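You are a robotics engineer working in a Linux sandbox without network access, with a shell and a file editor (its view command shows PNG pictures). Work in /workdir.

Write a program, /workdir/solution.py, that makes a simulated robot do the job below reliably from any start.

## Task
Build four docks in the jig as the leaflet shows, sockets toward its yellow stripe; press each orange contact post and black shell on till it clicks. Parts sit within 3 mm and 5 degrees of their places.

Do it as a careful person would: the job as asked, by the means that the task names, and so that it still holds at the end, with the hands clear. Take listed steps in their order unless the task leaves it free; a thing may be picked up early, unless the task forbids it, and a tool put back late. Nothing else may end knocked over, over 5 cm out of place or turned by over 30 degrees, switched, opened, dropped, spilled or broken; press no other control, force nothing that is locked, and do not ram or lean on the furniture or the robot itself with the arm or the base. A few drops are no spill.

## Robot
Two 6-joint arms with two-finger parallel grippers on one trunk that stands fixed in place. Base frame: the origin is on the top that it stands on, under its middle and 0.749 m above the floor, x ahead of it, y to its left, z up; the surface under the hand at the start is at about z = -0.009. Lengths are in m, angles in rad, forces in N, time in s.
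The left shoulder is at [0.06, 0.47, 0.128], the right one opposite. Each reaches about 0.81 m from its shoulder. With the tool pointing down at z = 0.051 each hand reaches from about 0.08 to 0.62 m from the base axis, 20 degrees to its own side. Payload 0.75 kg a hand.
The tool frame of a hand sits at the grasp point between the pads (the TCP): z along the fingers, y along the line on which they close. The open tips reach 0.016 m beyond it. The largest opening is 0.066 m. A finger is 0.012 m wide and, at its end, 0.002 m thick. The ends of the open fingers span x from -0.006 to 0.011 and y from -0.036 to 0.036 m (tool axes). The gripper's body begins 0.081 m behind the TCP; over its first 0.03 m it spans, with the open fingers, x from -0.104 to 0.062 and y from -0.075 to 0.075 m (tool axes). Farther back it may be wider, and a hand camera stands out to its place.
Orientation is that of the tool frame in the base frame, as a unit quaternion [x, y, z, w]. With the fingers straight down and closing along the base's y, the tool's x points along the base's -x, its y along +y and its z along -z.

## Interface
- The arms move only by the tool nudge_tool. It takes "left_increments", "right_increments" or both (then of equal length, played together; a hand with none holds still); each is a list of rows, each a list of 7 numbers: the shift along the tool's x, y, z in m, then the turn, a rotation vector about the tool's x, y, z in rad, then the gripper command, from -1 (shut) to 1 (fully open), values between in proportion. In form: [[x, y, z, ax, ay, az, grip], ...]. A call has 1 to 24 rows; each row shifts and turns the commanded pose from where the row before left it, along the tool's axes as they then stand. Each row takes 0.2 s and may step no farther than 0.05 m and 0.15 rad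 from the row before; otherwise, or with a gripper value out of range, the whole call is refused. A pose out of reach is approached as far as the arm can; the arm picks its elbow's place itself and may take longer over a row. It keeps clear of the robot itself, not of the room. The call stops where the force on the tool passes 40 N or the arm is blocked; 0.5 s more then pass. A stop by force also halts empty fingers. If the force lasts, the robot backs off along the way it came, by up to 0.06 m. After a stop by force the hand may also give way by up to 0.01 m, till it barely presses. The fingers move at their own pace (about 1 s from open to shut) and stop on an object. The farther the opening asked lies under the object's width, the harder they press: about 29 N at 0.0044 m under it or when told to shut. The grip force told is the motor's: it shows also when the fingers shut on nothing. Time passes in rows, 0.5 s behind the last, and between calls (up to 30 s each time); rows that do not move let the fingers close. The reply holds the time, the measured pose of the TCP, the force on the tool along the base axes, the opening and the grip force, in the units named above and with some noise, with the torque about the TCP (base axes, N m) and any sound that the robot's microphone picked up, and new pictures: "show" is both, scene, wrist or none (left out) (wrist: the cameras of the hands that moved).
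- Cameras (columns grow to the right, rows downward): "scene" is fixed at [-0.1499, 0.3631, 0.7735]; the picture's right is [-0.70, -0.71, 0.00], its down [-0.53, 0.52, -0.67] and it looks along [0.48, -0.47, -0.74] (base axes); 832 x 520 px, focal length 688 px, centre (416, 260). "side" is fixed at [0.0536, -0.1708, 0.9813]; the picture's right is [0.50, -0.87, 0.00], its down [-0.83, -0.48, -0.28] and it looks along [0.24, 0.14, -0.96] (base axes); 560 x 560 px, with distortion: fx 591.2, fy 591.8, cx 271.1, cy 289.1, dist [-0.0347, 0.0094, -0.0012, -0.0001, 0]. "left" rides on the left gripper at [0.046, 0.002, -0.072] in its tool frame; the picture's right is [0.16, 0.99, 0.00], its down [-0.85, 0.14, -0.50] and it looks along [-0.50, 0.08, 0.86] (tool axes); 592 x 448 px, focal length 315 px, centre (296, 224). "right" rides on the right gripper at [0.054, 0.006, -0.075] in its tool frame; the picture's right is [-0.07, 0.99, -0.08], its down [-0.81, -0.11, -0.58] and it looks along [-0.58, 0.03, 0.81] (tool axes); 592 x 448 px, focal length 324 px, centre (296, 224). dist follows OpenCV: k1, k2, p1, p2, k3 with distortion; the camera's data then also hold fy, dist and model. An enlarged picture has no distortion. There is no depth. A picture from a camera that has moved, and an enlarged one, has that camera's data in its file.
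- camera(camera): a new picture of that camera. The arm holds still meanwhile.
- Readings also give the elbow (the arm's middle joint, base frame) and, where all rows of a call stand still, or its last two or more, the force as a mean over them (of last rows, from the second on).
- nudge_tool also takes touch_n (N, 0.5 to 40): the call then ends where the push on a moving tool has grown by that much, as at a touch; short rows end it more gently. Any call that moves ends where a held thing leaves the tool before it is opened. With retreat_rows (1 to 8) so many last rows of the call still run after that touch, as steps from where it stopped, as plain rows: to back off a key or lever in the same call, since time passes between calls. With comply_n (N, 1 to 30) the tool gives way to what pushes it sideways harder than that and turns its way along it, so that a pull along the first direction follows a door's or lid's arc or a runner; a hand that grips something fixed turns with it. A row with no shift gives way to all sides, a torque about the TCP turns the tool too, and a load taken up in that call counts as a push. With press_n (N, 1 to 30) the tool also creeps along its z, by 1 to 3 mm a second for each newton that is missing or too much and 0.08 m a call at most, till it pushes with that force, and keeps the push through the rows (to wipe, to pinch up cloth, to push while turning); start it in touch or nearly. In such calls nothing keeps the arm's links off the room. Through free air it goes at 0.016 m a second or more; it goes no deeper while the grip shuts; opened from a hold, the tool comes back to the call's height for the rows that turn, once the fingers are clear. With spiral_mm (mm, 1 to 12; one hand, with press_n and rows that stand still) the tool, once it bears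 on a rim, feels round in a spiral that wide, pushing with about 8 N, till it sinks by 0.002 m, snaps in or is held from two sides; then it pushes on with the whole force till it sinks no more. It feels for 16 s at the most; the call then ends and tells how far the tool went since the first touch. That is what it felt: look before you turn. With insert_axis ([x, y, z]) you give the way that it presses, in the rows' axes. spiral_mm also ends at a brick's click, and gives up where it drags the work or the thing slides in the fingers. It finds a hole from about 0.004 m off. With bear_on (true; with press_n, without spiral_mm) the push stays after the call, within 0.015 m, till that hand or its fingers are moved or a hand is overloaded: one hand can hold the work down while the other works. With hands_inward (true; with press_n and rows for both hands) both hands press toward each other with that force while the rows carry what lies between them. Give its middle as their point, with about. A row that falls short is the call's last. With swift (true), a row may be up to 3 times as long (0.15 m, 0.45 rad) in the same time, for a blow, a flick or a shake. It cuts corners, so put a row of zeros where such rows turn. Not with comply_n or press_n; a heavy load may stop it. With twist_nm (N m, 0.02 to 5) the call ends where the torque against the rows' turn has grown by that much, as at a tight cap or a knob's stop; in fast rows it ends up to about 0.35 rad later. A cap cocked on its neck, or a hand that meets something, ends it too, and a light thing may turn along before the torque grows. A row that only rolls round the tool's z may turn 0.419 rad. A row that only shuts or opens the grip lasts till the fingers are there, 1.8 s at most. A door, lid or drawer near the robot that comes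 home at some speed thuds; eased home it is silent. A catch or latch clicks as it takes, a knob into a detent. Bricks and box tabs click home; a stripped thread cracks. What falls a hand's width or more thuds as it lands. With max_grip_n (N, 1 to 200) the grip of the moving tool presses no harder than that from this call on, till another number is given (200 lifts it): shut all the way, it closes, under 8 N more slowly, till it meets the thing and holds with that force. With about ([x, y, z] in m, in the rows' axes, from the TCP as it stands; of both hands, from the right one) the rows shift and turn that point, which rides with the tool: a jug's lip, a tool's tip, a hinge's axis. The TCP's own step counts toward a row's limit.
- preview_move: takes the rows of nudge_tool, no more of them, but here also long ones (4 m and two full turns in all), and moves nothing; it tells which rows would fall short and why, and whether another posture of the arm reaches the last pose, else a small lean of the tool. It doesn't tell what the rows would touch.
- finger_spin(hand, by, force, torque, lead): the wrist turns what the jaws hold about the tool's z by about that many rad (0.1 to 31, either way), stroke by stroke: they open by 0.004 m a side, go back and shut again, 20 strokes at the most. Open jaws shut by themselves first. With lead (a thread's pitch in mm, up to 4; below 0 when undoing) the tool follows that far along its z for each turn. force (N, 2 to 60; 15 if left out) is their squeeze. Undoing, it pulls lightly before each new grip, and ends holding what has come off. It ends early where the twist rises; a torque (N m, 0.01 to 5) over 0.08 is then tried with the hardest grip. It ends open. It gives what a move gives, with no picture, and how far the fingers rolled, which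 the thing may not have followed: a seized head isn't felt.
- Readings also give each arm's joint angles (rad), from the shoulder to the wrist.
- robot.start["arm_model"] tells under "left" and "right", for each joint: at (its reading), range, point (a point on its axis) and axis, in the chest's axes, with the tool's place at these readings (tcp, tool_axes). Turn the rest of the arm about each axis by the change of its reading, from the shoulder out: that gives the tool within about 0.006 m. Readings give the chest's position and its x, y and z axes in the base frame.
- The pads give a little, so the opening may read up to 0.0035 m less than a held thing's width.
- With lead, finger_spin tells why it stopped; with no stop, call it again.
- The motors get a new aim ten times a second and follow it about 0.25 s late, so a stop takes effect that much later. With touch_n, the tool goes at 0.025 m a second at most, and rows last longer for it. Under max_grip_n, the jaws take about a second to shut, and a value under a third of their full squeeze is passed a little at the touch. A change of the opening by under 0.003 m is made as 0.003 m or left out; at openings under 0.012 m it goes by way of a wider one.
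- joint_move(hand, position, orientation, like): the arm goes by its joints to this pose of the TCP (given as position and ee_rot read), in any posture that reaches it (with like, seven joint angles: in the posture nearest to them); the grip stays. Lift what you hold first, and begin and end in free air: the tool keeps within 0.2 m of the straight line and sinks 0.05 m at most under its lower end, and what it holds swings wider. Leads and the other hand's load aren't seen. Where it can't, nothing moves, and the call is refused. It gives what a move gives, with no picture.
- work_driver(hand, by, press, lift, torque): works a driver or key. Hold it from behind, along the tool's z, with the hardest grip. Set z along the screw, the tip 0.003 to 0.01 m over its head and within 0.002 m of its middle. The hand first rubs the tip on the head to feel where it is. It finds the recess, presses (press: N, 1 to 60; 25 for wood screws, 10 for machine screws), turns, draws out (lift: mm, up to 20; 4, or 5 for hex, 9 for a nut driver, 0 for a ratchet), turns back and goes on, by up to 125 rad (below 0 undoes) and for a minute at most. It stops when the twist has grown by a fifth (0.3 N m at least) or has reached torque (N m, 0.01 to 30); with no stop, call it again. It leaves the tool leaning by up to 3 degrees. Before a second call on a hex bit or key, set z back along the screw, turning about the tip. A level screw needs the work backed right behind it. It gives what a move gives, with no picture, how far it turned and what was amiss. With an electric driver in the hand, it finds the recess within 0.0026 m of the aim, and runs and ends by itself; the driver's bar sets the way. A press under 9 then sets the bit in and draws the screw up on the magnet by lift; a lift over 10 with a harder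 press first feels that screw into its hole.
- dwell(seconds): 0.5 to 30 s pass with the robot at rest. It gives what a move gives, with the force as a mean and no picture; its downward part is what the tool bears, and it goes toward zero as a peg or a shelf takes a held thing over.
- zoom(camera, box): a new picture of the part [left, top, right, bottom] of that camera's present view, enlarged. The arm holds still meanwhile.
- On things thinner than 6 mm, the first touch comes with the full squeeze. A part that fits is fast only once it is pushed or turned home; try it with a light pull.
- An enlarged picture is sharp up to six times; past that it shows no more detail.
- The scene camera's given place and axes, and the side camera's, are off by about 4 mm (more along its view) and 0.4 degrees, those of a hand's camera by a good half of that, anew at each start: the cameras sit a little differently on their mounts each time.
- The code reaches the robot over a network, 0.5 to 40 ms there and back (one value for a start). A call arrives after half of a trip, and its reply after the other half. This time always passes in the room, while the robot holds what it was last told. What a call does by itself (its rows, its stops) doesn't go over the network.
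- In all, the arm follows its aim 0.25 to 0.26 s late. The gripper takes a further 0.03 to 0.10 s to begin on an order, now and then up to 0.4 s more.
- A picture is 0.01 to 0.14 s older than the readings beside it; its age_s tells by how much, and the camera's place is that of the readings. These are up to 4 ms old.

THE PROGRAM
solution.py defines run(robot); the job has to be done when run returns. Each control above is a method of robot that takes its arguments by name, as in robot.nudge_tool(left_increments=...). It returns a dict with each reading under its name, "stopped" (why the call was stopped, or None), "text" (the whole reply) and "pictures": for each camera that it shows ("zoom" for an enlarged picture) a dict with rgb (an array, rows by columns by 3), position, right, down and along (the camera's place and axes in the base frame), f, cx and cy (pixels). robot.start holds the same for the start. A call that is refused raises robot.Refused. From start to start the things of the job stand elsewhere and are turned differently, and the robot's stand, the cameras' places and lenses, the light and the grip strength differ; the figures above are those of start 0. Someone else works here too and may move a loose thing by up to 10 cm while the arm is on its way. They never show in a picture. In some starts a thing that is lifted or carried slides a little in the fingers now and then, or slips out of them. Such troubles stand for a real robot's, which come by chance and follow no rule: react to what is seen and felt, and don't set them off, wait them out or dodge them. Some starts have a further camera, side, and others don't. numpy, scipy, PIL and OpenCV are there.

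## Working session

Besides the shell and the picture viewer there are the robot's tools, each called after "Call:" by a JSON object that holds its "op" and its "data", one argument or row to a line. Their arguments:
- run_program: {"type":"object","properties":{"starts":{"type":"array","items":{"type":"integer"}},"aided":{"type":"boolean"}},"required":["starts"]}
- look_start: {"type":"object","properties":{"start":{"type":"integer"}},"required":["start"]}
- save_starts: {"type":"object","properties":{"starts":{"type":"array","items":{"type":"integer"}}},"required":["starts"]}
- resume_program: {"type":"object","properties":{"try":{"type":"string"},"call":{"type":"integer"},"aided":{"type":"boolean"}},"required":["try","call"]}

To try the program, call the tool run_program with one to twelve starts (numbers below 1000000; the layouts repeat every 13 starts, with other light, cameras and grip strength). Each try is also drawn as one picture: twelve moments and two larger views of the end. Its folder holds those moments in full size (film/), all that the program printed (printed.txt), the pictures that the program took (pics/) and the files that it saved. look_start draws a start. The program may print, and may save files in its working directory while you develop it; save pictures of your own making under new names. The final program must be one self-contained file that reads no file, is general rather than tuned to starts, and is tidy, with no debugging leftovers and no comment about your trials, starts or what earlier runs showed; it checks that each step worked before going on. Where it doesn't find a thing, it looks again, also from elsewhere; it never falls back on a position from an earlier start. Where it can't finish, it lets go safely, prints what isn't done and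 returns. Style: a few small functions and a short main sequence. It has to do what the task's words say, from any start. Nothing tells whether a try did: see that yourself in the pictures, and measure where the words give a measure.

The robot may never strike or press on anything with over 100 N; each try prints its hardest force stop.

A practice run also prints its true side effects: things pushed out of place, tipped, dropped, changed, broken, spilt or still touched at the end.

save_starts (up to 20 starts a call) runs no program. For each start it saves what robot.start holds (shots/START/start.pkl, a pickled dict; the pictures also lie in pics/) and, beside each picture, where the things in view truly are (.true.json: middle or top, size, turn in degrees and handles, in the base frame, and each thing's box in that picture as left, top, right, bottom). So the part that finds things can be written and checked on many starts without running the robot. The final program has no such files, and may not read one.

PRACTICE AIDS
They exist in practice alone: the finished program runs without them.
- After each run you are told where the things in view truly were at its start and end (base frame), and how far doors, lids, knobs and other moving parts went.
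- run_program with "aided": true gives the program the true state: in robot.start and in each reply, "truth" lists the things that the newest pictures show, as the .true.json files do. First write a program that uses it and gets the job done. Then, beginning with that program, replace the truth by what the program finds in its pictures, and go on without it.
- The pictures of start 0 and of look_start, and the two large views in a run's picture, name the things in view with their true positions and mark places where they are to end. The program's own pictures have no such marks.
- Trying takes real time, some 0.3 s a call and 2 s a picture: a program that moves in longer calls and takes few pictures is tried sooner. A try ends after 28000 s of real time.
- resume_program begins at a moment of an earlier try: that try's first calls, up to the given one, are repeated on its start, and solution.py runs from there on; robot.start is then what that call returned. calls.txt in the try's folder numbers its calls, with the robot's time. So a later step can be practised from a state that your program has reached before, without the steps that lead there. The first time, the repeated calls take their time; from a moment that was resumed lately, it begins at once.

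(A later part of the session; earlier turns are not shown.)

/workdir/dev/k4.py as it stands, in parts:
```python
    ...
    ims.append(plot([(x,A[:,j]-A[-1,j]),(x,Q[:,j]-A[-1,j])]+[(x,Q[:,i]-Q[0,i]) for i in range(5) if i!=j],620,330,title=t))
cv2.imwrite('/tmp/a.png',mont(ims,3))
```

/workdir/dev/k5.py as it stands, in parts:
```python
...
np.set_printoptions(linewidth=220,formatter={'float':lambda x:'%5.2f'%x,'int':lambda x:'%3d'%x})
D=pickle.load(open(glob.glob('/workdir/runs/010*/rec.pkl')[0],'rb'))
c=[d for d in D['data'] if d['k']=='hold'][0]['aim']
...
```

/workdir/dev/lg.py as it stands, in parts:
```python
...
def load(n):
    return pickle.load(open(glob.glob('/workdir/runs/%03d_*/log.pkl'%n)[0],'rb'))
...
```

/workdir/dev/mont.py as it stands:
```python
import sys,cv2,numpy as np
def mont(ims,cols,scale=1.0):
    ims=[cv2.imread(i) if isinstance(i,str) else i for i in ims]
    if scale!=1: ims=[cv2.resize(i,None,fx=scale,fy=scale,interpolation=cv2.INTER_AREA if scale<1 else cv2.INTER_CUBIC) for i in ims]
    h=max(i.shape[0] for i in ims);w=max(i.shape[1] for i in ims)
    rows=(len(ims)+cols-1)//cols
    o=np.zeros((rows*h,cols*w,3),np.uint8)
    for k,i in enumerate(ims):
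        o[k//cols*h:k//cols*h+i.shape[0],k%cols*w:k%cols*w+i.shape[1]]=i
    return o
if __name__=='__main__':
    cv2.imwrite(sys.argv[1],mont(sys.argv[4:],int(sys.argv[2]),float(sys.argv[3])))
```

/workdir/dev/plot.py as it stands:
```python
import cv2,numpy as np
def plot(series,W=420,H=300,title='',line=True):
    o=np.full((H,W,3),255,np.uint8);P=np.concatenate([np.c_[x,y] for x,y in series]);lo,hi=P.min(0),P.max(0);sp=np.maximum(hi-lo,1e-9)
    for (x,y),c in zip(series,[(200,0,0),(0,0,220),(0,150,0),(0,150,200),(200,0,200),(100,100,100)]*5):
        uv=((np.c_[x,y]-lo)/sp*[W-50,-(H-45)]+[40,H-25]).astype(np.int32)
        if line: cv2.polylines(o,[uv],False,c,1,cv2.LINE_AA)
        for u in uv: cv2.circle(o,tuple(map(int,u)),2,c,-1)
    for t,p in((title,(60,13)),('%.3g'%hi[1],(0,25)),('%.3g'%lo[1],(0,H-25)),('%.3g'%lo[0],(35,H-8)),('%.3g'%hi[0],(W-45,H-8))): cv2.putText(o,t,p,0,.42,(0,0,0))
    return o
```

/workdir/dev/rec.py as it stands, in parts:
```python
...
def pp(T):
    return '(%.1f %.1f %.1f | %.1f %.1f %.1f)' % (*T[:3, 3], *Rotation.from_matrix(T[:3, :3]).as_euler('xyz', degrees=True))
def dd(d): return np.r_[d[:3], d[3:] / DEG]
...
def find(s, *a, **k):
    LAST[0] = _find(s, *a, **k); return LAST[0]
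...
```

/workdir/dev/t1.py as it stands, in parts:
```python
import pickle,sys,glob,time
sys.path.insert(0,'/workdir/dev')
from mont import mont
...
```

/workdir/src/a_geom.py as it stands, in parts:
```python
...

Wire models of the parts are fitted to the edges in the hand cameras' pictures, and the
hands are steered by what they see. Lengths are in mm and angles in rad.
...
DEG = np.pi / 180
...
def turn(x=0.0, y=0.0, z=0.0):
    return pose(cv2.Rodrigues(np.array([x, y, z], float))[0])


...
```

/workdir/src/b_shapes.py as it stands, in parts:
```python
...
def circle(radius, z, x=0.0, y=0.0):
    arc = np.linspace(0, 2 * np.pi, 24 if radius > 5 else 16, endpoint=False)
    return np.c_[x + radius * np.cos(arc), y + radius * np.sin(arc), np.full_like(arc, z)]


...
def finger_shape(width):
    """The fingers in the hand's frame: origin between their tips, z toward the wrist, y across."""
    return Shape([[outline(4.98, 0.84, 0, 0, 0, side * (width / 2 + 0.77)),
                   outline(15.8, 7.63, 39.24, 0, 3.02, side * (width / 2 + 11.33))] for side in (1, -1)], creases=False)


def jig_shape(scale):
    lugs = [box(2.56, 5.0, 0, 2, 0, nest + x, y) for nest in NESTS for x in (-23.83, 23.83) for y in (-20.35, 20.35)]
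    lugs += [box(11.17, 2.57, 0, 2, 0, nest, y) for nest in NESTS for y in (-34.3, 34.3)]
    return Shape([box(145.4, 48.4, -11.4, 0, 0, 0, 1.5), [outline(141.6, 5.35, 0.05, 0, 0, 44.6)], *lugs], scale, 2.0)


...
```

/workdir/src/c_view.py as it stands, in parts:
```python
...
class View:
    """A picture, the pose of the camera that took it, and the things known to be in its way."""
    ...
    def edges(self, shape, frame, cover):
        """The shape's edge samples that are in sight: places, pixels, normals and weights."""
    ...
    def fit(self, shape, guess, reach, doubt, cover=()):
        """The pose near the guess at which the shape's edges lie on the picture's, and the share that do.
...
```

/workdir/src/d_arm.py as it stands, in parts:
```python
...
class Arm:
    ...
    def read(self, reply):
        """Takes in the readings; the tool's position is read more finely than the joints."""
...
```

Call:
{"op": "run_program", "data": {
  "starts": [14,15,16,17,18,19,20,21,22,23,24,25]
}}

```text
start 14: the program did not end by itself; ended at 283 s after 147 calls; force stops 0; side effects: none; picture: runs/011_start14/film.png
truly, at the start (base frame, m): base plate middle [0.248, 0.194, 0.013], turned -99.0 degrees; circuit board middle [0.399, 0.103, 0.015], turned -87.0 degrees; ring weight middle [0.33, 0.149, 0.011], turned -87.0 degrees; base plate middle [0.253, 0.291, 0.013], turned 132.0 degrees; circuit board middle [0.403, 0.035, 0.015], turned -87.0 degrees; ring weight middle [0.332, 0.105, 0.011], turned -87.0 degrees; base plate middle [0.366, 0.195, 0.013], turned -152.0 degrees; circuit board middle [0.401, -0.031, 0.015], turned -122.0 degrees; ring weight middle [0.348, 0.049, 0.007], turned -50.0 degrees; base plate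 middle [0.395, 0.271, 0.013], turned 147.0 degrees; circuit board middle [0.41, -0.101, 0.015], turned -87.0 degrees; ring weight middle [0.337, 0.019, 0.011], turned -87.0 degrees; contact post middle [0.324, -0.011, 0.008], turned -97.0 degrees; dock shell middle [0.266, -0.223, 0.024], turned 81.0 degrees; contact post middle [0.354, -0.059, 0.02], turned 86.0 degrees; dock shell middle [0.276, -0.308, 0.024], turned -113.0 degrees
truly, at the end (base frame, m): base plate middle [0.248, 0.194, 0.013], turned -99.0 degrees; circuit board middle [0.399, 0.103, 0.015], turned -87.0 degrees; ring weight middle [0.33, 0.149, 0.011], turned -87.0 degrees; base plate middle [0.253, 0.291, 0.013], turned 132.0 degrees; circuit board middle [0.403, 0.035, 0.015], turned -87.0 degrees; ring weight middle [0.332, 0.105, 0.011], turned -87.0 degrees; base plate middle [0.366, 0.195, 0.013], turned -152.0 degrees; circuit board middle [0.401, -0.031, 0.015], turned -122.0 degrees; ring weight middle [0.348, 0.049, 0.007], turned -50.0 degrees; base plate middle [0.395, 0.271, 0.013], turned 147.0 degrees; circuit board middle [0.41, -0.101, 0.015], turned -87.0 degrees; ring weight middle [0.337, 0.019, 0.011], turned -87.0 degrees; contact post middle [0.324, -0.011, 0.008], turned -97.0 degrees; dock shell middle [0.266, -0.223, 0.024], turned 81.0 degrees; contact post middle [0.354, -0.059, 0.02], turned 86.0 degrees; dock shell middle [0.276, -0.308, 0.024], turned -113.0 degrees

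start 15: the program ran to its end; ended at 336 s after 137 calls; force stops 0; side effects: none; picture: runs/011_start15/film.png
truly, at the start (base frame, m): base plate middle [0.288, 0.128, 0.012], turned -174.0 degrees; circuit board middle [0.423, 0.042, 0.014], turned -84.0 degrees; ring weight middle [0.342, 0.093, 0.009], turned 4.0 degrees; base plate middle [0.266, 0.221, 0.012], turned 64.0 degrees; circuit board middle [0.43, -0.025, 0.014], turned -84.0 degrees; ring weight middle [0.351, 0.058, 0.006], turned 129.0 degrees; base plate middle [0.369, 0.146, 0.012], turned -59.0 degrees; circuit board middle [0.438, -0.092, 0.014], turned -84.0 degrees; ring weight middle [0.361, -0.002, 0.01], turned -84.0 degrees; base plate middle [0.395, 0.221, 0.012], turned -16.0 degrees; circuit board middle [0.445, -0.159, 0.014], turned -84.0 degrees; ring weight middle [0.366, -0.045, 0.01], turned -84.0 degrees; contact post middle [0.353, -0.083, 0.007], turned -174.0 degrees; dock shell middle [0.334, -0.285, 0.023], turned -101.0 degrees; contact post middle [0.364, -0.137, 0.018], turned 91.0 degrees; dock shell middle [0.3, -0.358, 0.023], turned -57.0 degrees
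truly, at the end (base frame, m): base plate middle [0.288, 0.128, 0.012], turned -174.0 degrees; circuit board middle [0.423, 0.042, 0.014], turned -84.0 degrees; ring weight middle [0.342, 0.093, 0.009], turned 4.0 degrees; base plate middle [0.266, 0.221, 0.012], turned 64.0 degrees; circuit board middle [0.43, -0.025, 0.014], turned -84.0 degrees; ring weight middle [0.351, 0.058, 0.006], turned 129.0 degrees; base plate middle [0.369, 0.146, 0.012], turned -59.0 degrees; circuit board middle [0.438, -0.092, 0.014], turned -84.0 degrees; ring weight middle [0.361, -0.002, 0.01], turned -84.0 degrees; base plate middle [0.395, 0.221, 0.012], turned -16.0 degrees; circuit board middle [0.445, -0.159, 0.014], turned -84.0 degrees; ring weight middle [0.366, -0.045, 0.01], turned -84.0 degrees; contact post middle [0.353, -0.083, 0.007], turned -174.0 degrees; dock shell middle [0.334, -0.285, 0.023], turned -101.0 degrees; contact post middle [0.364, -0.137, 0.018], turned 91.0 degrees; dock shell middle [0.3, -0.358, 0.023], turned -57.0 degrees
0.995 [4, 4, 4, 4, 6]
calls 137 real 477 in robot 444 cpu 35

start 16: the program ran to its end; ended at 269 s after 125 calls; force stops 0; side effects: none; picture: runs/011_start16/film.png
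truly, at the start (base frame, m): base plate middle [0.3, 0.172, 0.009], turned -120.0 degrees; circuit board middle [0.414, 0.047, 0.012], turned -101.0 degrees; ring weight middle [0.342, 0.102, 0.004], turned -10.0 degrees; base plate middle [0.348, 0.355, 0.004], turned 6.0 degrees; circuit board middle [0.401, -0.021, 0.012], turned -101.0 degrees; ring weight middle [0.348, 0.065, 0.008], turned -101.0 degrees; base plate middle [0.38, 0.178, 0.009], turned -137.0 degrees; circuit board middle [0.389, -0.089, 0.012], turned -101.0 degrees; ring weight middle [0.34, 0.022, 0.008], turned -101.0 degrees; base plate middle [0.443, 0.231, 0.009], turned 75.0 degrees; circuit board middle [0.376, -0.157, 0.012], turned -101.0 degrees; ring weight middle [0.347, -0.008, 0.004], turned 37.0 degrees; contact post middle [0.307, -0.057, 0.016], turned -113.0 degrees; dock shell middle [0.218, -0.231, 0.021], turned 3.0 degrees; contact post middle [0.325, -0.17, 0.004], turned -128.0 degrees; dock shell middle [0.197, -0.32, 0.021], turned -61.0 degrees
truly, at the end (base frame, m): base plate middle [0.3, 0.172, 0.009], turned -120.0 degrees; circuit board middle [0.414, 0.047, 0.012], turned -101.0 degrees; ring weight middle [0.342, 0.102, 0.004], turned -10.0 degrees; base plate middle [0.348, 0.355, 0.004], turned 6.0 degrees; circuit board middle [0.401, -0.021, 0.012], turned -101.0 degrees; ring weight middle [0.348, 0.065, 0.008], turned -101.0 degrees; base plate middle [0.38, 0.178, 0.009], turned -137.0 degrees; circuit board middle [0.389, -0.089, 0.012], turned -101.0 degrees; ring weight middle [0.34, 0.022, 0.008], turned -101.0 degrees; base plate middle [0.443, 0.231, 0.009], turned 75.0 degrees; circuit board middle [0.376, -0.157, 0.012], turned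 -101.0 degrees; ring weight middle [0.347, -0.008, 0.004], turned 37.0 degrees; contact post middle [0.307, -0.057, 0.016], turned -113.0 degrees; dock shell middle [0.218, -0.231, 0.021], turned 3.0 degrees; contact post middle [0.325, -0.17, 0.004], turned -128.0 degrees; dock shell middle [0.197, -0.32, 0.021], turned -61.0 degrees
1.015 [4, 4, 5, 4, 2]
calls 125 real 255 in robot 226 cpu 22

start 17: the program did not end by itself; ended at 249 s after 123 calls; force stops 0; side effects: none; picture: runs/011_start17/film.png
truly, at the start (base frame, m): base plate middle [0.266, 0.182, 0.009], turned 6.0 degrees; circuit board middle [0.376, 0.04, 0.012], turned -105.0 degrees; ring weight middle [0.323, 0.104, 0.007], turned -105.0 degrees; base plate middle [0.285, 0.253, 0.009], turned -117.0 degrees; circuit board middle [0.359, -0.026, 0.012], turned -105.0 degrees; ring weight middle [0.328, 0.07, 0.004], turned -77.0 degrees; base plate middle [0.364, 0.136, 0.009], turned -107.0 degrees; circuit board middle [0.342, -0.092, 0.012], turned -105.0 degrees; ring weight middle [0.301, 0.02, 0.007], turned -105.0 degrees; base plate middle [0.374, 0.226, 0.009], turned -130.0 degrees; circuit board middle [0.325, -0.159, 0.012], turned -105.0 degrees; ring weight middle [0.291, -0.022, 0.007], turned -105.0 degrees; contact post middle [0.284, -0.054, 0.016], turned -88.0 degrees; dock shell middle [0.153, -0.242, 0.02], turned 58.0 degrees; contact post middle [0.272, -0.095, 0.016], turned 67.0 degrees; dock shell middle [0.113, -0.31, 0.02], turned 158.0 degrees
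truly, at the end (base frame, m): base plate middle [0.266, 0.182, 0.009], turned 6.0 degrees; circuit board middle [0.376, 0.04, 0.012], turned -105.0 degrees; ring weight middle [0.323, 0.104, 0.007], turned -105.0 degrees; base plate middle [0.285, 0.253, 0.009], turned -117.0 degrees; circuit board middle [0.359, -0.026, 0.012], turned -105.0 degrees; ring weight middle [0.328, 0.07, 0.004], turned -77.0 degrees; base plate middle [0.364, 0.136, 0.009], turned -107.0 degrees; circuit board middle [0.342, -0.092, 0.012], turned -105.0 degrees; ring weight middle [0.301, 0.02, 0.007], turned -105.0 degrees; base plate middle [0.374, 0.226, 0.009], turned -130.0 degrees; circuit board middle [0.325, -0.159, 0.012], turned -105.0 degrees; ring weight middle [0.291, -0.022, 0.007], turned -105.0 degrees; contact post middle [0.284, -0.054, 0.016], turned -88.0 degrees; dock shell middle [0.153, -0.242, 0.02], turned 58.0 degrees; contact post middle [0.272, -0.095, 0.016], turned 67.0 degrees; dock shell middle [0.113, -0.31, 0.02], turned 158.0 degrees

start 18: the program ran to its end; ended at 337 s after 143 calls; force stops 0; side effects: none; picture: runs/011_start18/film.png
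truly, at the start (base frame, m): base plate middle [0.269, 0.197, 0.012], turned -88.0 degrees; circuit board middle [0.416, 0.105, 0.015], turned -83.0 degrees; ring weight middle [0.355, 0.141, 0.006], turned 121.0 degrees; base plate middle [0.253, 0.277, 0.012], turned -113.0 degrees; circuit board middle [0.426, 0.034, 0.015], turned -83.0 degrees; ring weight middle [0.332, 0.12, 0.006], turned 108.0 degrees; base plate middle [0.38, 0.203, 0.012], turned -134.0 degrees; circuit board middle [0.435, -0.037, 0.015], turned -83.0 degrees; ring weight middle [0.352, 0.056, 0.01], turned -83.0 degrees; base plate middle [0.331, 0.3, 0.012], turned -57.0 degrees; circuit board middle [0.444, -0.109, 0.015], turned -83.0 degrees; ring weight middle [0.357, 0.011, 0.01], turned -83.0 degrees; contact post middle [0.383, -0.021, 0.007], turned 8.0 degrees; dock shell middle [0.304, -0.255, 0.024], turned 85.0 degrees; contact post middle [0.405, -0.155, 0.007], turned -154.0 degrees; dock shell middle [0.369, -0.319, 0.024], turned -119.0 degrees
truly, at the end (base frame, m): base plate middle [0.269, 0.197, 0.012], turned -88.0 degrees; circuit board middle [0.416, 0.105, 0.015], turned -83.0 degrees; ring weight middle [0.355, 0.141, 0.006], turned 121.0 degrees; base plate middle [0.253, 0.277, 0.012], turned -113.0 degrees; circuit board middle [0.426, 0.034, 0.015], turned -83.0 degrees; ring weight middle [0.332, 0.12, 0.006], turned 108.0 degrees; base plate middle [0.38, 0.203, 0.012], turned -134.0 degrees; circuit board middle [0.435, -0.037, 0.015], turned -83.0 degrees; ring weight middle [0.352, 0.056, 0.01], turned -83.0 degrees; base plate middle [0.331, 0.3, 0.012], turned -57.0 degrees; circuit board middle [0.444, -0.109, 0.015], turned -83.0 degrees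; ring weight middle [0.357, 0.011, 0.01], turned -83.0 degrees; contact post middle [0.383, -0.021, 0.007], turned 8.0 degrees; dock shell middle [0.304, -0.255, 0.024], turned 85.0 degrees; contact post middle [0.405, -0.155, 0.007], turned -154.0 degrees; dock shell middle [0.369, -0.319, 0.024], turned -119.0 degrees
1.054 [4, 4, 4, 4, 4]
calls 143 real 483 in robot 326 cpu 42

start 19: the program ran to its end; ended at 314 s after 135 calls; force stops 0; side effects: none; picture: runs/011_start19/film.png
truly, at the start (base frame, m): base plate middle [0.188, 0.191, 0.013], turned -148.0 degrees; circuit board middle [0.316, 0.045, 0.015], turned -97.0 degrees; ring weight middle [0.268, 0.092, 0.007], turned -16.0 degrees; base plate middle [0.209, 0.252, 0.013], turned -109.0 degrees; circuit board middle [0.308, -0.021, 0.015], turned -97.0 degrees; ring weight middle [0.239, 0.039, 0.007], turned -140.0 degrees; base plate middle [0.268, 0.154, 0.013], turned -6.0 degrees; circuit board middle [0.301, -0.087, 0.015], turned -97.0 degrees; ring weight middle [0.246, -0.19, 0.007], turned -175.0 degrees; base plate middle [0.335, 0.225, 0.013], turned 40.0 degrees; circuit board middle [0.293, -0.153, 0.015], turned -97.0 degrees; ring weight middle [0.231, -0.013, 0.007], turned 176.0 degrees; contact post middle [0.258, -0.067, 0.008], turned 141.0 degrees; dock shell middle [0.133, -0.259, 0.023], turned -93.0 degrees; contact post middle [0.197, -0.204, 0.008], turned 132.0 degrees; dock shell middle [0.178, -0.336, 0.023], turned -15.0 degrees
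truly, at the end (base frame, m): base plate middle [0.188, 0.191, 0.013], turned -148.0 degrees; circuit board middle [0.316, 0.045, 0.015], turned -97.0 degrees; ring weight middle [0.268, 0.092, 0.007], turned -16.0 degrees; base plate middle [0.209, 0.252, 0.013], turned -109.0 degrees; circuit board middle [0.308, -0.021, 0.015], turned -97.0 degrees; ring weight middle [0.239, 0.039, 0.007], turned -140.0 degrees; base plate middle [0.268, 0.154, 0.013], turned -6.0 degrees; circuit board middle [0.301, -0.087, 0.015], turned -97.0 degrees; ring weight middle [0.246, -0.19, 0.007], turned -175.0 degrees; base plate middle [0.335, 0.225, 0.013], turned 40.0 degrees; circuit board middle [0.293, -0.153, 0.015], turned -97.0 degrees; ring weight middle [0.231, -0.013, 0.007], turned 176.0 degrees; contact post middle [0.258, -0.067, 0.008], turned 141.0 degrees; dock shell middle [0.133, -0.259, 0.023], turned -93.0 degrees; contact post middle [0.197, -0.204, 0.008], turned 132.0 degrees; dock shell middle [0.178, -0.336, 0.023], turned -15.0 degrees
0.978 [4, 4, 3, 6, 3]
calls 135 real 477 in robot 438 cpu 40

start 20: the program ran to its end; ended at 318 s after 134 calls; force stops 0; side effects: none; picture: runs/011_start20/film.png
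truly, at the start (base frame, m): base plate middle [0.263, 0.23, 0.007], turned 118.0 degrees; circuit board middle [0.393, 0.143, 0.009], turned -86.0 degrees; ring weight middle [0.344, 0.19, 0.001], turned 167.0 degrees; base plate middle [0.239, 0.457, 0.001], turned -144.0 degrees; circuit board middle [0.399, 0.073, 0.009], turned -86.0 degrees; ring weight middle [0.324, 0.143, 0.005], turned -86.0 degrees; base plate middle [0.341, 0.252, 0.007], turned 180.0 degrees; circuit board middle [0.404, 0.003, 0.009], turned -86.0 degrees; ring weight middle [0.327, 0.099, 0.005], turned -86.0 degrees; base plate middle [0.389, 0.323, 0.007], turned -84.0 degrees; circuit board middle [0.409, -0.067, 0.009], turned -86.0 degrees; ring weight middle [0.343, -0.024, 0.005], turned 111.0 degrees; contact post middle [0.307, 0.177, 0.002], turned 62.0 degrees; dock shell middle [0.284, -0.181, 0.018], turned -53.0 degrees; contact post middle [0.354, -0.065, 0.002], turned -150.0 degrees; dock shell middle [0.288, -0.265, 0.018], turned 178.0 degrees
truly, at the end (base frame, m): base plate middle [0.263, 0.23, 0.007], turned 118.0 degrees; circuit board middle [0.393, 0.143, 0.009], turned -86.0 degrees; ring weight middle [0.344, 0.19, 0.001], turned 167.0 degrees; base plate middle [0.239, 0.457, 0.001], turned -144.0 degrees; circuit board middle [0.399, 0.073, 0.009], turned -86.0 degrees; ring weight middle [0.324, 0.143, 0.005], turned -86.0 degrees; base plate middle [0.341, 0.252, 0.007], turned 180.0 degrees; circuit board middle [0.404, 0.003, 0.009], turned -86.0 degrees; ring weight middle [0.327, 0.099, 0.005], turned -86.0 degrees; base plate middle [0.389, 0.323, 0.007], turned -84.0 degrees; circuit board middle [0.409, -0.067, 0.009], turned -86.0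 degrees; ring weight middle [0.343, -0.024, 0.005], turned 111.0 degrees; contact post middle [0.307, 0.177, 0.002], turned 62.0 degrees; dock shell middle [0.284, -0.181, 0.018], turned -53.0 degrees; contact post middle [0.354, -0.065, 0.002], turned -150.0 degrees; dock shell middle [0.288, -0.265, 0.018], turned 178.0 degrees
1.034 [4, 4, 4, 4, 4]
calls 134 real 475 in robot 436 cpu 38

start 21: the program ran to its end; ended at 328 s after 133 calls; force stops 0; side effects: none; picture: runs/011_start21/film.png
truly, at the start (base frame, m): base plate middle [0.295, 0.168, 0.015], turned 142.0 degrees; circuit board middle [0.426, 0.04, 0.017], turned -97.0 degrees; ring weight middle [0.364, 0.098, 0.013], turned -97.0 degrees; base plate middle [0.333, 0.24, 0.015], turned 175.0 degrees; circuit board middle [0.418, -0.03, 0.017], turned -97.0 degrees; ring weight middle [0.369, 0.04, 0.009], turned 151.0 degrees; base plate middle [0.383, 0.15, 0.015], turned -70.0 degrees; circuit board middle [0.41, -0.099, 0.017], turned -97.0 degrees; ring weight middle [0.344, 0.024, 0.009], turned -62.0 degrees; base plate middle [0.432, 0.23, 0.015], turned -48.0 degrees; circuit board middle [0.402, -0.168, 0.017], turned -97.0 degrees; ring weight middle [0.349, -0.035, 0.013], turned -97.0 degrees; contact post middle [0.359, -0.074, 0.01], turned -141.0 degrees; dock shell middle [0.245, -0.263, 0.026], turned 151.0 degrees; contact post middle [0.327, -0.132, 0.021], turned 71.0 degrees; dock shell middle [0.223, -0.354, 0.026], turned 78.0 degrees
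truly, at the end (base frame, m): base plate middle [0.295, 0.168, 0.015], turned 142.0 degrees; circuit board middle [0.426, 0.04, 0.017], turned -97.0 degrees; ring weight middle [0.364, 0.098, 0.013], turned -97.0 degrees; base plate middle [0.333, 0.24, 0.015], turned 175.0 degrees; circuit board middle [0.418, -0.03, 0.017], turned -97.0 degrees; ring weight middle [0.369, 0.04, 0.009], turned 151.0 degrees; base plate middle [0.383, 0.15, 0.015], turned -70.0 degrees; circuit board middle [0.41, -0.099, 0.017], turned -97.0 degrees; ring weight middle [0.344, 0.024, 0.009], turned -62.0 degrees; base plate middle [0.432, 0.23, 0.015], turned -48.0 degrees; circuit board middle [0.402, -0.168, 0.017], turned -97.0 degrees; ring weight middle [0.349, -0.035, 0.013], turned -97.0 degrees; contact post middle [0.359, -0.074, 0.01], turned -141.0 degrees; dock shell middle [0.245, -0.263, 0.026], turned 151.0 degrees; contact post middle [0.327, -0.132, 0.021], turned 71.0 degrees; dock shell middle [0.223, -0.354, 0.026], turned 78.0 degrees
1.028 [4, 4, 6, 5, 5]
calls 133 real 476 in robot 386 cpu 37

start 22: the program ran to its end; ended at 300 s after 129 calls; force stops 0; side effects: none; picture: runs/011_start22/film.png
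truly, at the start (base frame, m): base plate middle [0.219, 0.169, 0.007], turned 31.0 degrees; circuit board middle [0.351, 0.068, 0.009], turned -90.0 degrees; ring weight middle [0.294, 0.103, 0.001], turned 60.0 degrees; base plate middle [0.22, 0.258, 0.007], turned -97.0 degrees; circuit board middle [0.344, 0.004, 0.009], turned -56.0 degrees; ring weight middle [0.283, 0.074, 0.005], turned -90.0 degrees; base plate middle [0.311, 0.161, 0.007], turned 119.0 degrees; circuit board middle [0.35, -0.069, 0.009], turned -90.0 degrees; ring weight middle [0.283, 0.031, 0.005], turned -90.0 degrees; base plate middle [0.319, 0.265, 0.007], turned -83.0 degrees; circuit board middle [0.362, -0.142, 0.009], turned 59.0 degrees; ring weight middle [0.286, -0.028, 0.001], turned 46.0 degrees; contact post middle [0.295, -0.117, 0.002], turned -82.0 degrees; dock shell middle [0.214, -0.247, 0.018], turned 86.0 degrees; contact post middle [0.298, -0.091, 0.002], turned 158.0 degrees; dock shell middle [0.212, -0.324, 0.018], turned -8.0 degrees
truly, at the end (base frame, m): base plate middle [0.219, 0.169, 0.007], turned 31.0 degrees; circuit board middle [0.351, 0.068, 0.009], turned -90.0 degrees; ring weight middle [0.294, 0.103, 0.001], turned 60.0 degrees; base plate middle [0.22, 0.258, 0.007], turned -97.0 degrees; circuit board middle [0.344, 0.004, 0.009], turned -56.0 degrees; ring weight middle [0.283, 0.074, 0.005], turned -90.0 degrees; base plate middle [0.311, 0.161, 0.007], turned 119.0 degrees; circuit board middle [0.35, -0.069, 0.009], turned -90.0 degrees; ring weight middle [0.283, 0.031, 0.005], turned -90.0 degrees; base plate middle [0.319, 0.265, 0.007], turned -83.0 degrees; circuit board middle [0.362, -0.142, 0.009], turned 59.0 degrees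; ring weight middle [0.286, -0.028, 0.001], turned 46.0 degrees; contact post middle [0.295, -0.117, 0.002], turned -82.0 degrees; dock shell middle [0.214, -0.247, 0.018], turned 86.0 degrees; contact post middle [0.298, -0.091, 0.002], turned 158.0 degrees; dock shell middle [0.212, -0.324, 0.018], turned -8.0 degrees
1.003 [5, 3, 4, 4, 5]
calls 129 real 467 in robot 250 cpu 40

start 23: the program ran to its end; ended at 311 s after 132 calls; force stops 0; side effects: none; picture: runs/011_start23/film.png
truly, at the start (base frame, m): base plate middle [0.226, 0.179, 0.01], turned -29.0 degrees; circuit board middle [0.374, 0.11, 0.012], turned 119.0 degrees; ring weight middle [0.335, 0.148, 0.005], turned 173.0 degrees; base plate middle [0.253, 0.27, 0.01], turned -72.0 degrees; circuit board middle [0.393, 0.042, 0.012], turned -72.0 degrees; ring weight middle [0.305, 0.116, 0.005], turned -95.0 degrees; base plate middle [0.306, 0.207, 0.01], turned 127.0 degrees; circuit board middle [0.403, -0.025, 0.012], turned -81.0 degrees; ring weight middle [0.323, 0.061, 0.008], turned -81.0 degrees; base plate middle [0.36, 0.313, 0.012], turned 120.0 degrees; circuit board middle [0.413, -0.091, 0.012], turned -81.0 degrees; ring weight middle [0.34, 0.034, 0.005], turned 109.0 degrees; contact post middle [0.342, -0.207, 0.005], turned -128.0 degrees; dock shell middle [0.275, -0.209, 0.021], turned -31.0 degrees; contact post middle [0.327, -0.002, 0.005], turned -137.0 degrees; dock shell middle [0.29, -0.299, 0.021], turned 103.0 degrees
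truly, at the end (base frame, m): base plate middle [0.226, 0.179, 0.01], turned -29.0 degrees; circuit board middle [0.374, 0.11, 0.012], turned 119.0 degrees; ring weight middle [0.335, 0.148, 0.005], turned 173.0 degrees; base plate middle [0.253, 0.27, 0.01], turned -72.0 degrees; circuit board middle [0.393, 0.042, 0.012], turned -72.0 degrees; ring weight middle [0.305, 0.116, 0.005], turned -95.0 degrees; base plate middle [0.306, 0.207, 0.01], turned 127.0 degrees; circuit board middle [0.403, -0.025, 0.012], turned -81.0 degrees; ring weight middle [0.323, 0.061, 0.008], turned -81.0 degrees; base plate middle [0.36, 0.313, 0.012], turned 120.0 degrees; circuit board middle [0.413, -0.091, 0.012], turned -81.0 degrees; ring weight middle [0.34, 0.034, 0.005], turned 109.0 degrees; contact post middle [0.342, -0.207, 0.005], turned -128.0 degrees; dock shell middle [0.275, -0.209, 0.021], turned -31.0 degrees; contact post middle [0.327, -0.002, 0.005], turned -137.0 degrees; dock shell middle [0.29, -0.299, 0.021], turned 103.0 degrees
0.988 [4, 4, 4, 4, 5]
calls 132 real 463 in robot 303 cpu 41

start 24: the program ran to its end; ended at 311 s after 136 calls; force stops 0; side effects: none; picture: runs/011_start24/film.png
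truly, at the start (base frame, m): base plate middle [0.276, 0.203, 0.011], turned -118.0 degrees; circuit board middle [0.405, 0.093, 0.013], turned -93.0 degrees; ring weight middle [0.348, 0.132, 0.005], turned 168.0 degrees; base plate middle [0.272, 0.28, 0.011], turned -96.0 degrees; circuit board middle [0.401, 0.025, 0.013], turned -93.0 degrees; ring weight middle [0.338, 0.103, 0.009], turned -93.0 degrees; base plate middle [0.365, 0.2, 0.011], turned 143.0 degrees; circuit board middle [0.397, -0.053, 0.013], turned 114.0 degrees; ring weight middle [0.335, 0.059, 0.009], turned -93.0 degrees; base plate middle [0.412, 0.274, 0.011], turned 170.0 degrees; circuit board middle [0.393, -0.113, 0.013], turned -93.0 degrees; ring weight middle [0.332, 0.015, 0.009], turned -93.0 degrees; contact post middle [0.161, -0.191, 0.0], turned -20.0 degrees; dock shell middle [0.248, -0.226, 0.022], turned 48.0 degrees; contact post middle [0.309, -0.079, 0.018], turned -100.0 degrees; dock shell middle [0.22, -0.3, 0.022], turned 111.0 degrees
truly, at the end (base frame, m): base plate middle [0.276, 0.203, 0.011], turned -118.0 degrees; circuit board middle [0.405, 0.093, 0.013], turned -93.0 degrees; ring weight middle [0.348, 0.132, 0.005], turned 168.0 degrees; base plate middle [0.272, 0.28, 0.011], turned -96.0 degrees; circuit board middle [0.401, 0.025, 0.013], turned -93.0 degrees; ring weight middle [0.338, 0.103, 0.009], turned -93.0 degrees; base plate middle [0.365, 0.2, 0.011], turned 143.0 degrees; circuit board middle [0.397, -0.053, 0.013], turned 114.0 degrees; ring weight middle [0.335, 0.059, 0.009], turned -93.0 degrees; base plate middle [0.412, 0.274, 0.011], turned 170.0 degrees; circuit board middle [0.393, -0.113, 0.013], turned -93.0 degrees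; ring weight middle [0.332, 0.015, 0.009], turned -93.0 degrees; contact post middle [0.161, -0.191, 0.0], turned -20.0 degrees; dock shell middle [0.248, -0.226, 0.022], turned 48.0 degrees; contact post middle [0.309, -0.079, 0.018], turned -100.0 degrees; dock shell middle [0.22, -0.3, 0.022], turned 111.0 degrees
1.014 [4, 4, 4, 4, 4]
calls 136 real 471 in robot 312 cpu 42

start 25: the program ran to its end; ended at 303 s after 129 calls; force stops 0; side effects: none; picture: runs/011_start25/film.png
truly, at the start (base frame, m): base plate middle [0.186, 0.202, 0.015], turned 104.0 degrees; circuit board middle [0.366, 0.128, 0.018], turned -77.0 degrees; ring weight middle [0.286, 0.163, 0.013], turned -77.0 degrees; base plate middle [0.185, 0.285, 0.015], turned -119.0 degrees; circuit board middle [0.381, 0.059, 0.018], turned -77.0 degrees; ring weight middle [0.302, 0.134, 0.009], turned 129.0 degrees; base plate middle [0.316, 0.229, 0.015], turned -100.0 degrees; circuit board middle [0.397, -0.011, 0.018], turned -77.0 degrees; ring weight middle [0.315, 0.087, 0.009], turned -109.0 degrees; base plate middle [0.32, 0.332, 0.015], turned 33.0 degrees; circuit board middle [0.412, -0.08, 0.018], turned -77.0 degrees; ring weight middle [0.316, 0.03, 0.013], turned -77.0 degrees; contact post middle [0.312, -0.03, 0.01], turned -165.0 degrees; dock shell middle [0.281, -0.224, 0.027], turned -61.0 degrees; contact post middle [0.389, -0.147, 0.01], turned -29.0 degrees; dock shell middle [0.285, -0.31, 0.027], turned 96.0 degrees
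truly, at the end (base frame, m): base plate middle [0.186, 0.202, 0.015], turned 104.0 degrees; circuit board middle [0.366, 0.128, 0.018], turned -77.0 degrees; ring weight middle [0.286, 0.163, 0.013], turned -77.0 degrees; base plate middle [0.185, 0.285, 0.015], turned -119.0 degrees; circuit board middle [0.381, 0.059, 0.018], turned -77.0 degrees; ring weight middle [0.302, 0.134, 0.009], turned 129.0 degrees; base plate middle [0.316, 0.229, 0.015], turned -100.0 degrees; circuit board middle [0.397, -0.011, 0.018], turned -77.0 degrees; ring weight middle [0.315, 0.087, 0.009], turned -109.0 degrees; base plate middle [0.32, 0.332, 0.015], turned 33.0 degrees; circuit board middle [0.412, -0.08, 0.018], turned -77.0 degrees; ring weight middle [0.316, 0.03, 0.013], turned -77.0 degrees; contact post middle [0.312, -0.03, 0.01], turned -165.0 degrees; dock shell middle [0.281, -0.224, 0.027], turned -61.0 degrees; contact post middle [0.389, -0.147, 0.01], turned -29.0 degrees; dock shell middle [0.285, -0.31, 0.027], turned 96.0 degrees
1.049 [4, 4, 4, 4, 4]
calls 129 real 451 in robot 417 cpu 37
```

```bash
cd /workdir; grep -h rms runs/011*/notes.txt
```

```text
[80] left 9 rms [0.38 0.16 0.37 0.27 0.11 0.07] off [  0.   -15.65   6.45  -6.16  15.31 -43.47] sag [-0.   -8.39 16.76  6.01 22.85  0.67] (250.8 -4.4 20.7 | 0.0 0.0 -86.3)
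[80] right 9 rms [0.29 0.26 0.26 0.56 0.19 0.07] off [  0.    -6.3    9.85  38.88 -15.39  33.4 ] sag [-0.    3.39  4.68 12.52 12.43  2.38] (246.4 -2.2 17.6 | 0.0 0.0 -86.6)
[82] left 9 rms [0.96 1.31 0.42 0.19 0.17 0.21] off [  0.     3.01   4.32 -31.58  57.4  -46.89] sag [-0.    9.45 20.63 23.46 17.14  4.68] (278.2 -73.7 17.7 | 0.0 0.0 -82.6)
[82] right 9 rms [0.35 0.34 0.39 0.34 0.12 0.04] off [  0.     1.08   3.38   2.59  21.95 -51.8 ] sag [ -0.     6.56   8.06  -4.66 -24.51  -2.24] (277.6 -74.0 15.6 | 0.0 0.0 -83.8)
[62] left 9 rms [0.2  0.22 0.36 0.32 0.16 0.08] off [  0.    -4.93   5.35 -47.06  -3.15 -16.62] sag [ 0.   -6.76 -2.29 -2.6  15.48  2.79] (248.2 -20.2 14.8 | 0.0 0.0 -99.8)
[62] right 9 rms [0.31 0.33 0.62 0.25 0.26 0.11] off [  0.   -20.18  14.49  38.06  30.42   0.94] sag [  0.   -17.89   8.09  -9.49  24.18   5.73] (230.0 -24.6 15.3 | 0.0 0.0 -100.6)
[62] left 9 rms [0.27 0.17 0.44 0.22 0.17 0.08] off [ 0.   -6.34  4.38  6.58 40.01 23.95] sag [ -0.   -12.59   1.68  -3.19  18.84   4.28] (192.3 -20.3 15.1 | 0.0 0.0 -104.7)
[62] right 9 rms [0.54 0.24 0.21 0.42 0.13 0.05] off [ 0.   -6.33 14.11 22.87 17.1  58.66] sag [ -0.   -11.04  19.4    8.94   0.24   0.08] (192.5 -19.7 15.5 | 0.0 0.0 -103.7)
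[78] left 9 rms [0.25 0.15 0.31 0.31 0.14 0.09] off [  0.     1.49  -2.31 -31.7    4.66 -11.92] sag [-0.   -1.23 -3.01  2.49 -9.96  0.47] (274.5 -18.9 16.2 | 0.0 0.0 -81.8)
[78] right 9 rms [0.27 0.54 0.42 0.28 0.14 0.07] off [  0.    -2.81  -2.25  22.01 -18.57 -66.7 ] sag [  0.     6.55  14.3   25.64 -10.64   0.88] (272.1 -19.4 19.9 | 0.0 0.0 -82.6)
[61] left 9 rms [0.36 0.22 0.24 0.99 0.11 0.07] off [  0.    -6.95  -0.42  -6.64 -35.11   9.73] sag [-0.   -4.02 18.38  7.26  2.36  0.52] (166.9 -36.1 19.5 | 0.0 0.0 -96.1)
[61] right 9 rms [0.25 0.43 0.51 0.39 0.16 0.1 ] off [ 0.    1.25  4.84 12.1  36.92 13.76] sag [ 0.   -1.69  4.12 29.06 -3.08 -1.18] (144.2 -35.9 18.4 | 0.0 0.0 -96.4)
[66] left 9 rms [0.19 0.28 0.12 0.25 0.1  0.09] off [   0.     -6.03   18.34 -110.22  -43.42  -10.  ] sag [  0.   -15.    29.95  -8.57  16.75   6.29] (263.6 39.8 11.8 | 0.0 0.0 -83.9)
[66] right 9 rms [0.27 0.28 0.54 0.18 0.26 0.13] off [  0.    -5.32  13.95  32.28 -20.64  63.1 ] sag [ 0.    5.99  9.03  6.4  -7.84  0.7 ] (240.0 29.8 10.6 | 0.0 0.0 -85.6)
[67] left 9 rms [0.32 0.23 0.18 0.3  0.1  0.06] off [  0.     0.36   9.84  -1.06 -25.19 133.85] sag [ 0.   -5.96 21.61  3.52 -2.31  2.31] (262.3 -45.5 19.0 | 0.0 0.0 -96.9)
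[67] right 9 rms [0.31 0.28 0.63 0.35 0.25 0.07] off [  0.    -5.9   -3.36 -15.97  33.08  -1.2 ] sag [-0.   -8.1  -7.73  3.29 -3.02  1.71] (254.8 -48.1 20.9 | 0.0 0.0 -97.4)
[63] left 9 rms [0.66 0.32 0.47 0.85 0.18 0.11] off [  0.   -17.22   7.74  -1.82 -26.75  -4.18] sag [ -0.   -14.34  -2.14 -41.44 -21.53   2.48] (200.2 -32.1 10.3 | 0.0 0.0 -90.2)
[63] right 9 rms [0.36 0.27 0.32 0.61 0.17 0.09] off [  0.    -9.48   7.1  -51.73  18.53 -14.23] sag [ 0.   -9.3   2.8   0.53 27.25  2.25] (197.8 -40.0 14.0 | 0.0 0.0 -91.3)
[66] left 9 rms [0.23 0.24 0.34 0.38 0.16 0.11] off [  0.   -19.17  15.3   42.85  21.07  15.14] sag [ -0.   -16.64  19.62  16.29  27.8    6.63] (235.7 -17.0 17.7 | 0.0 0.0 -82.0)
[66] right 9 rms [0.22 0.29 0.49 0.24 0.16 0.06] off [ 0.   -1.89 10.76 17.79 20.6  18.34] sag [-0.   -4.76 18.1  11.85  9.88 -1.83] (240.3 -12.2 14.4 | 0.0 0.0 -81.0)
[64] left 9 rms [0.21 0.34 0.3  0.23 0.08 0.07] off [  0.   -11.12  15.9    8.94   4.95 -55.91] sag [ 0.   -5.03  5.93 -1.02 20.79  0.2 ] (236.4 0.2 16.0 | 0.0 0.0 -93.9)
[64] right 9 rms [0.23 0.26 0.58 0.3  0.14 0.08] off [  0.   -10.42   6.71  18.14   6.33 -46.37] sag [-0.   -5.35 24.94  1.65 15.11 -0.34] (241.0 0.6 19.3 | 0.0 0.0 -93.5)
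[64] left 9 rms [0.25 0.21 0.29 0.41 0.09 0.09] off [  0.   -18.73  18.09  60.91  -5.3  -36.65] sag [  0.   -13.48  22.82   8.8   12.3    3.03] (222.7 -15.7 22.5 | 0.0 0.0 -78.5)
[64] right 9 rms [0.35 0.26 0.29 0.45 0.12 0.07] off [  0.     0.48   4.28 -34.73  -6.41 -59.5 ] sag [ 0.    3.18 22.85 -6.42  3.66 -0.96] (238.7 -14.4 20.7 | 0.0 0.0 -78.0)
```

```bash
cd /workdir; cat /sys/fs/cgroup/memory.events /sys/fs/cgroup/memory.max /sys/fs/cgroup/memory.peak 2>/dev/null; free -m; dmesg 2>/dev/null | tail -3; cat runs/011_start14/printed.txt; tail -2 runs/011_start14/notes.txt; ls runs/011_start16/pics | sed -n 8,14p
cat > dev/off.py <<'E'
import pickle,glob,sys,time,os,functools
sys.path.insert(0,'/workdir/dev')
from mont import mont
from plot import plot
for f in sorted(glob.glob('/workdir/src/*.py')): exec(compile(open(f).read(),f,'exec'))
np.set_printoptions(precision=2,suppress=True,linewidth=220)
def pp(T): return '(%.1f %.1f %.1f | %.1f %.1f %.1f)' % (*T[:3, 3], *Rotation.from_matrix(T[:3, :3]).as_euler('xyz', degrees=True))
def dd(d): return np.r_[d[:3], d[3:] / DEG]
class Run:
    def __init__(s,d):
        s.dir=d;s.name=d.split('/')[-1].replace('_start','/');D=pickle.load(open(d+'/rec.pkl','rb'));s.start,s.log,s.data=D['start'],D['log'],D['data']
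        s.views={x['n']:x for x in s.data if x['k']=='view'}
        s.scale=([x['scale'] for x in s.data if 'scale' in x]+[1])[0]
    def of(s,k): return [x for x in s.data if x['k']==k]
    def picture(s,n):
        (c,p),=s.log[n-1][2]['pictures'].items();f=glob.glob(s.dir+'/pics/%03d_%s.png'%(n,c))
        return dict(p,rgb=cv2.imread(f[0])[...,::-1].copy())
    def view(s,n):
        x=s.views[n];v=View(s.picture(n),x['cam'],[(finger_shape(x['w']),x['hand'])]);v.grey=x['grey'];return v
def runs(pat): return [Run(os.path.dirname(f)) for f in sorted(glob.glob('/workdir/runs/%s/rec.pkl'%pat))]
def draw(v,items,sc=1,crop=False,text='',cover=()):
    o=cv2.resize((255*(v.rgb[...,::-1]/255.)**.7).astype('uint8'),None,fx=sc,fy=sc,interpolation=cv2.INTER_CUBIC if sc>1 else cv2.INTER_AREA);U=[]
    for (S,T),c in zip(items,[(255,0,255),(0,255,255),(255,255,0),(0,0,255),(0,255,0)]*9):
        uv=(v.edges(S,T,cover)[1]+.5)*sc-.5;U.append(uv)
        for a,b in uv: cv2.circle(o,(int(a*16),int(b*16)),8,c,-1,cv2.LINE_AA,4)
    if crop:
        uv=np.concatenate(U);a=np.maximum(uv.min(0)-15,0).astype(int);b=(uv.max(0)+15).astype(int);o=o[a[1]:b[1],a[0]:b[0]].copy()
    for i,t in enumerate(text.split('\n')): cv2.putText(o,t,(2,12+13*i),0,.42,(0,0,0),3);cv2.putText(o,t,(2,12+13*i),0,.42,(255,255,255))
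    return o
def show(ims,cols,sc=1,f='/tmp/a.png'): cv2.imwrite(f,mont(ims,cols,sc))
E
cat > dev/j1.py <<'E'
from off import *
r=runs('011_start19')[0];print(sorted(r.views)[:20],sorted(os.listdir(r.dir+'/pics'))[8:48:2])
E
cd dev; python j1.py
```

```text
               total        used        free      shared  buff/cache   available
Mem:            3984         350        3519          13         336        3633
Swap:              0           0           0
[145] identify shell [ 425.  -148.     6.6] (415.9 -142.8 -16.4 | 0.0 1.6 -47.8) 0.37 NO
[146] identify shell [ 463.  -170.     6.6] (468.3 -179.8 -18.6 | 2.8 1.4 -178.2) 0.58 ok
000_side.png
008_left.json
008_left.png
011_left.json
011_left.png
015_left.json
015_left.png
[6, 8, 10, 13, 16, 18, 21, 24, 28, 36, 38, 40, 43, 46, 48, 51, 54, 58, 64, 65] ['008_left.json', '011_left.json', '014_left.json', '018_left.json', '022_left.json', '025_left.json', '029_left.json', '033_left.json', '039_left.json', '052_right.json', '055_right.json', '057_right.json', '061_right.json', '065_right.json', '067_right.json', '071_right.json', '075_right.json', '081_right.json', '089_left.json', '090_zoom.json']
```

```bash
cd /workdir/dev; head -22 ../runs/011_start19/calls.txt | tr '\n' ';'; python - <<'E'
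s=open('off.py').read()
s=s.replace("f=glob.glob(s.dir+'/pics/%03d_%s.png'%(n,c))\n        return dict(p,rgb=cv2.imread(f[0])","f=s.files[n]\n        return dict(p,rgb=cv2.imread(f)")
s=s.replace("    def of(s,k)","        s.files=dict(zip([i+1 for i,l in enumerate(s.log) if l[2].get('pictures')],sorted((f for f in glob.glob(d+'/pics/*.png') if '/000_' not in f),key=lambda f:int(f.split('/')[-1].split('_')[0]))))\n    def of(s,k)")
open('off.py','w').write(s)
E
cat > j1.py <<'E'
from off import *
ims=[]
for r in runs('011_start19')+runs('011_start22'):
    n1=r.of('sight')[0];J=jig_shape(r.scale);print(len(r.files),len(r.views),len(glob.glob(r.dir+'/pics/*.png')))
    for n in sorted(r.views)[:9]:
        v=r.view(n)
        if n<8: continue
        T,s=v.find(J,[turn(z=by*DEG) for by in(0,-1,1,-2,2)],20,(10,10,10,.1,.1,.1),tries=1);T,s=v.fit(J,T,4,(10,10,10,.1,.1,.1))
        ims.append(draw(v,[(J,T)],1.6,True,'%s %d %.2f %s'%(r.name,n,s,pp(T)))[:300,:640])
show(ims[:12],3)
E
python j1.py
```

```text
1 2.0 s joint_move;2 3.3 s joint_move;3 8.7 s nudge_tool;4 14.0 s nudge_tool;5 15.7 s nudge_tool;6 15.7 s camera;7 21.4 s nudge_tool;8 21.4 s camera;9 26.4 s nudge_tool;10 26.5 s camera;11 32.2 s nudge_tool;12 34.3 s nudge_tool;13 34.3 s camera;14 40.0 s nudge_tool;15 42.3 s nudge_tool;16 42.3 s camera;17 48.1 s nudge_tool;18 48.1 s camera;19 53.8 s nudge_tool;20 57.9 s nudge_tool;21 58.0 s camera;22 63.8 s nudge_tool;78 78 82
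70 70 74
```

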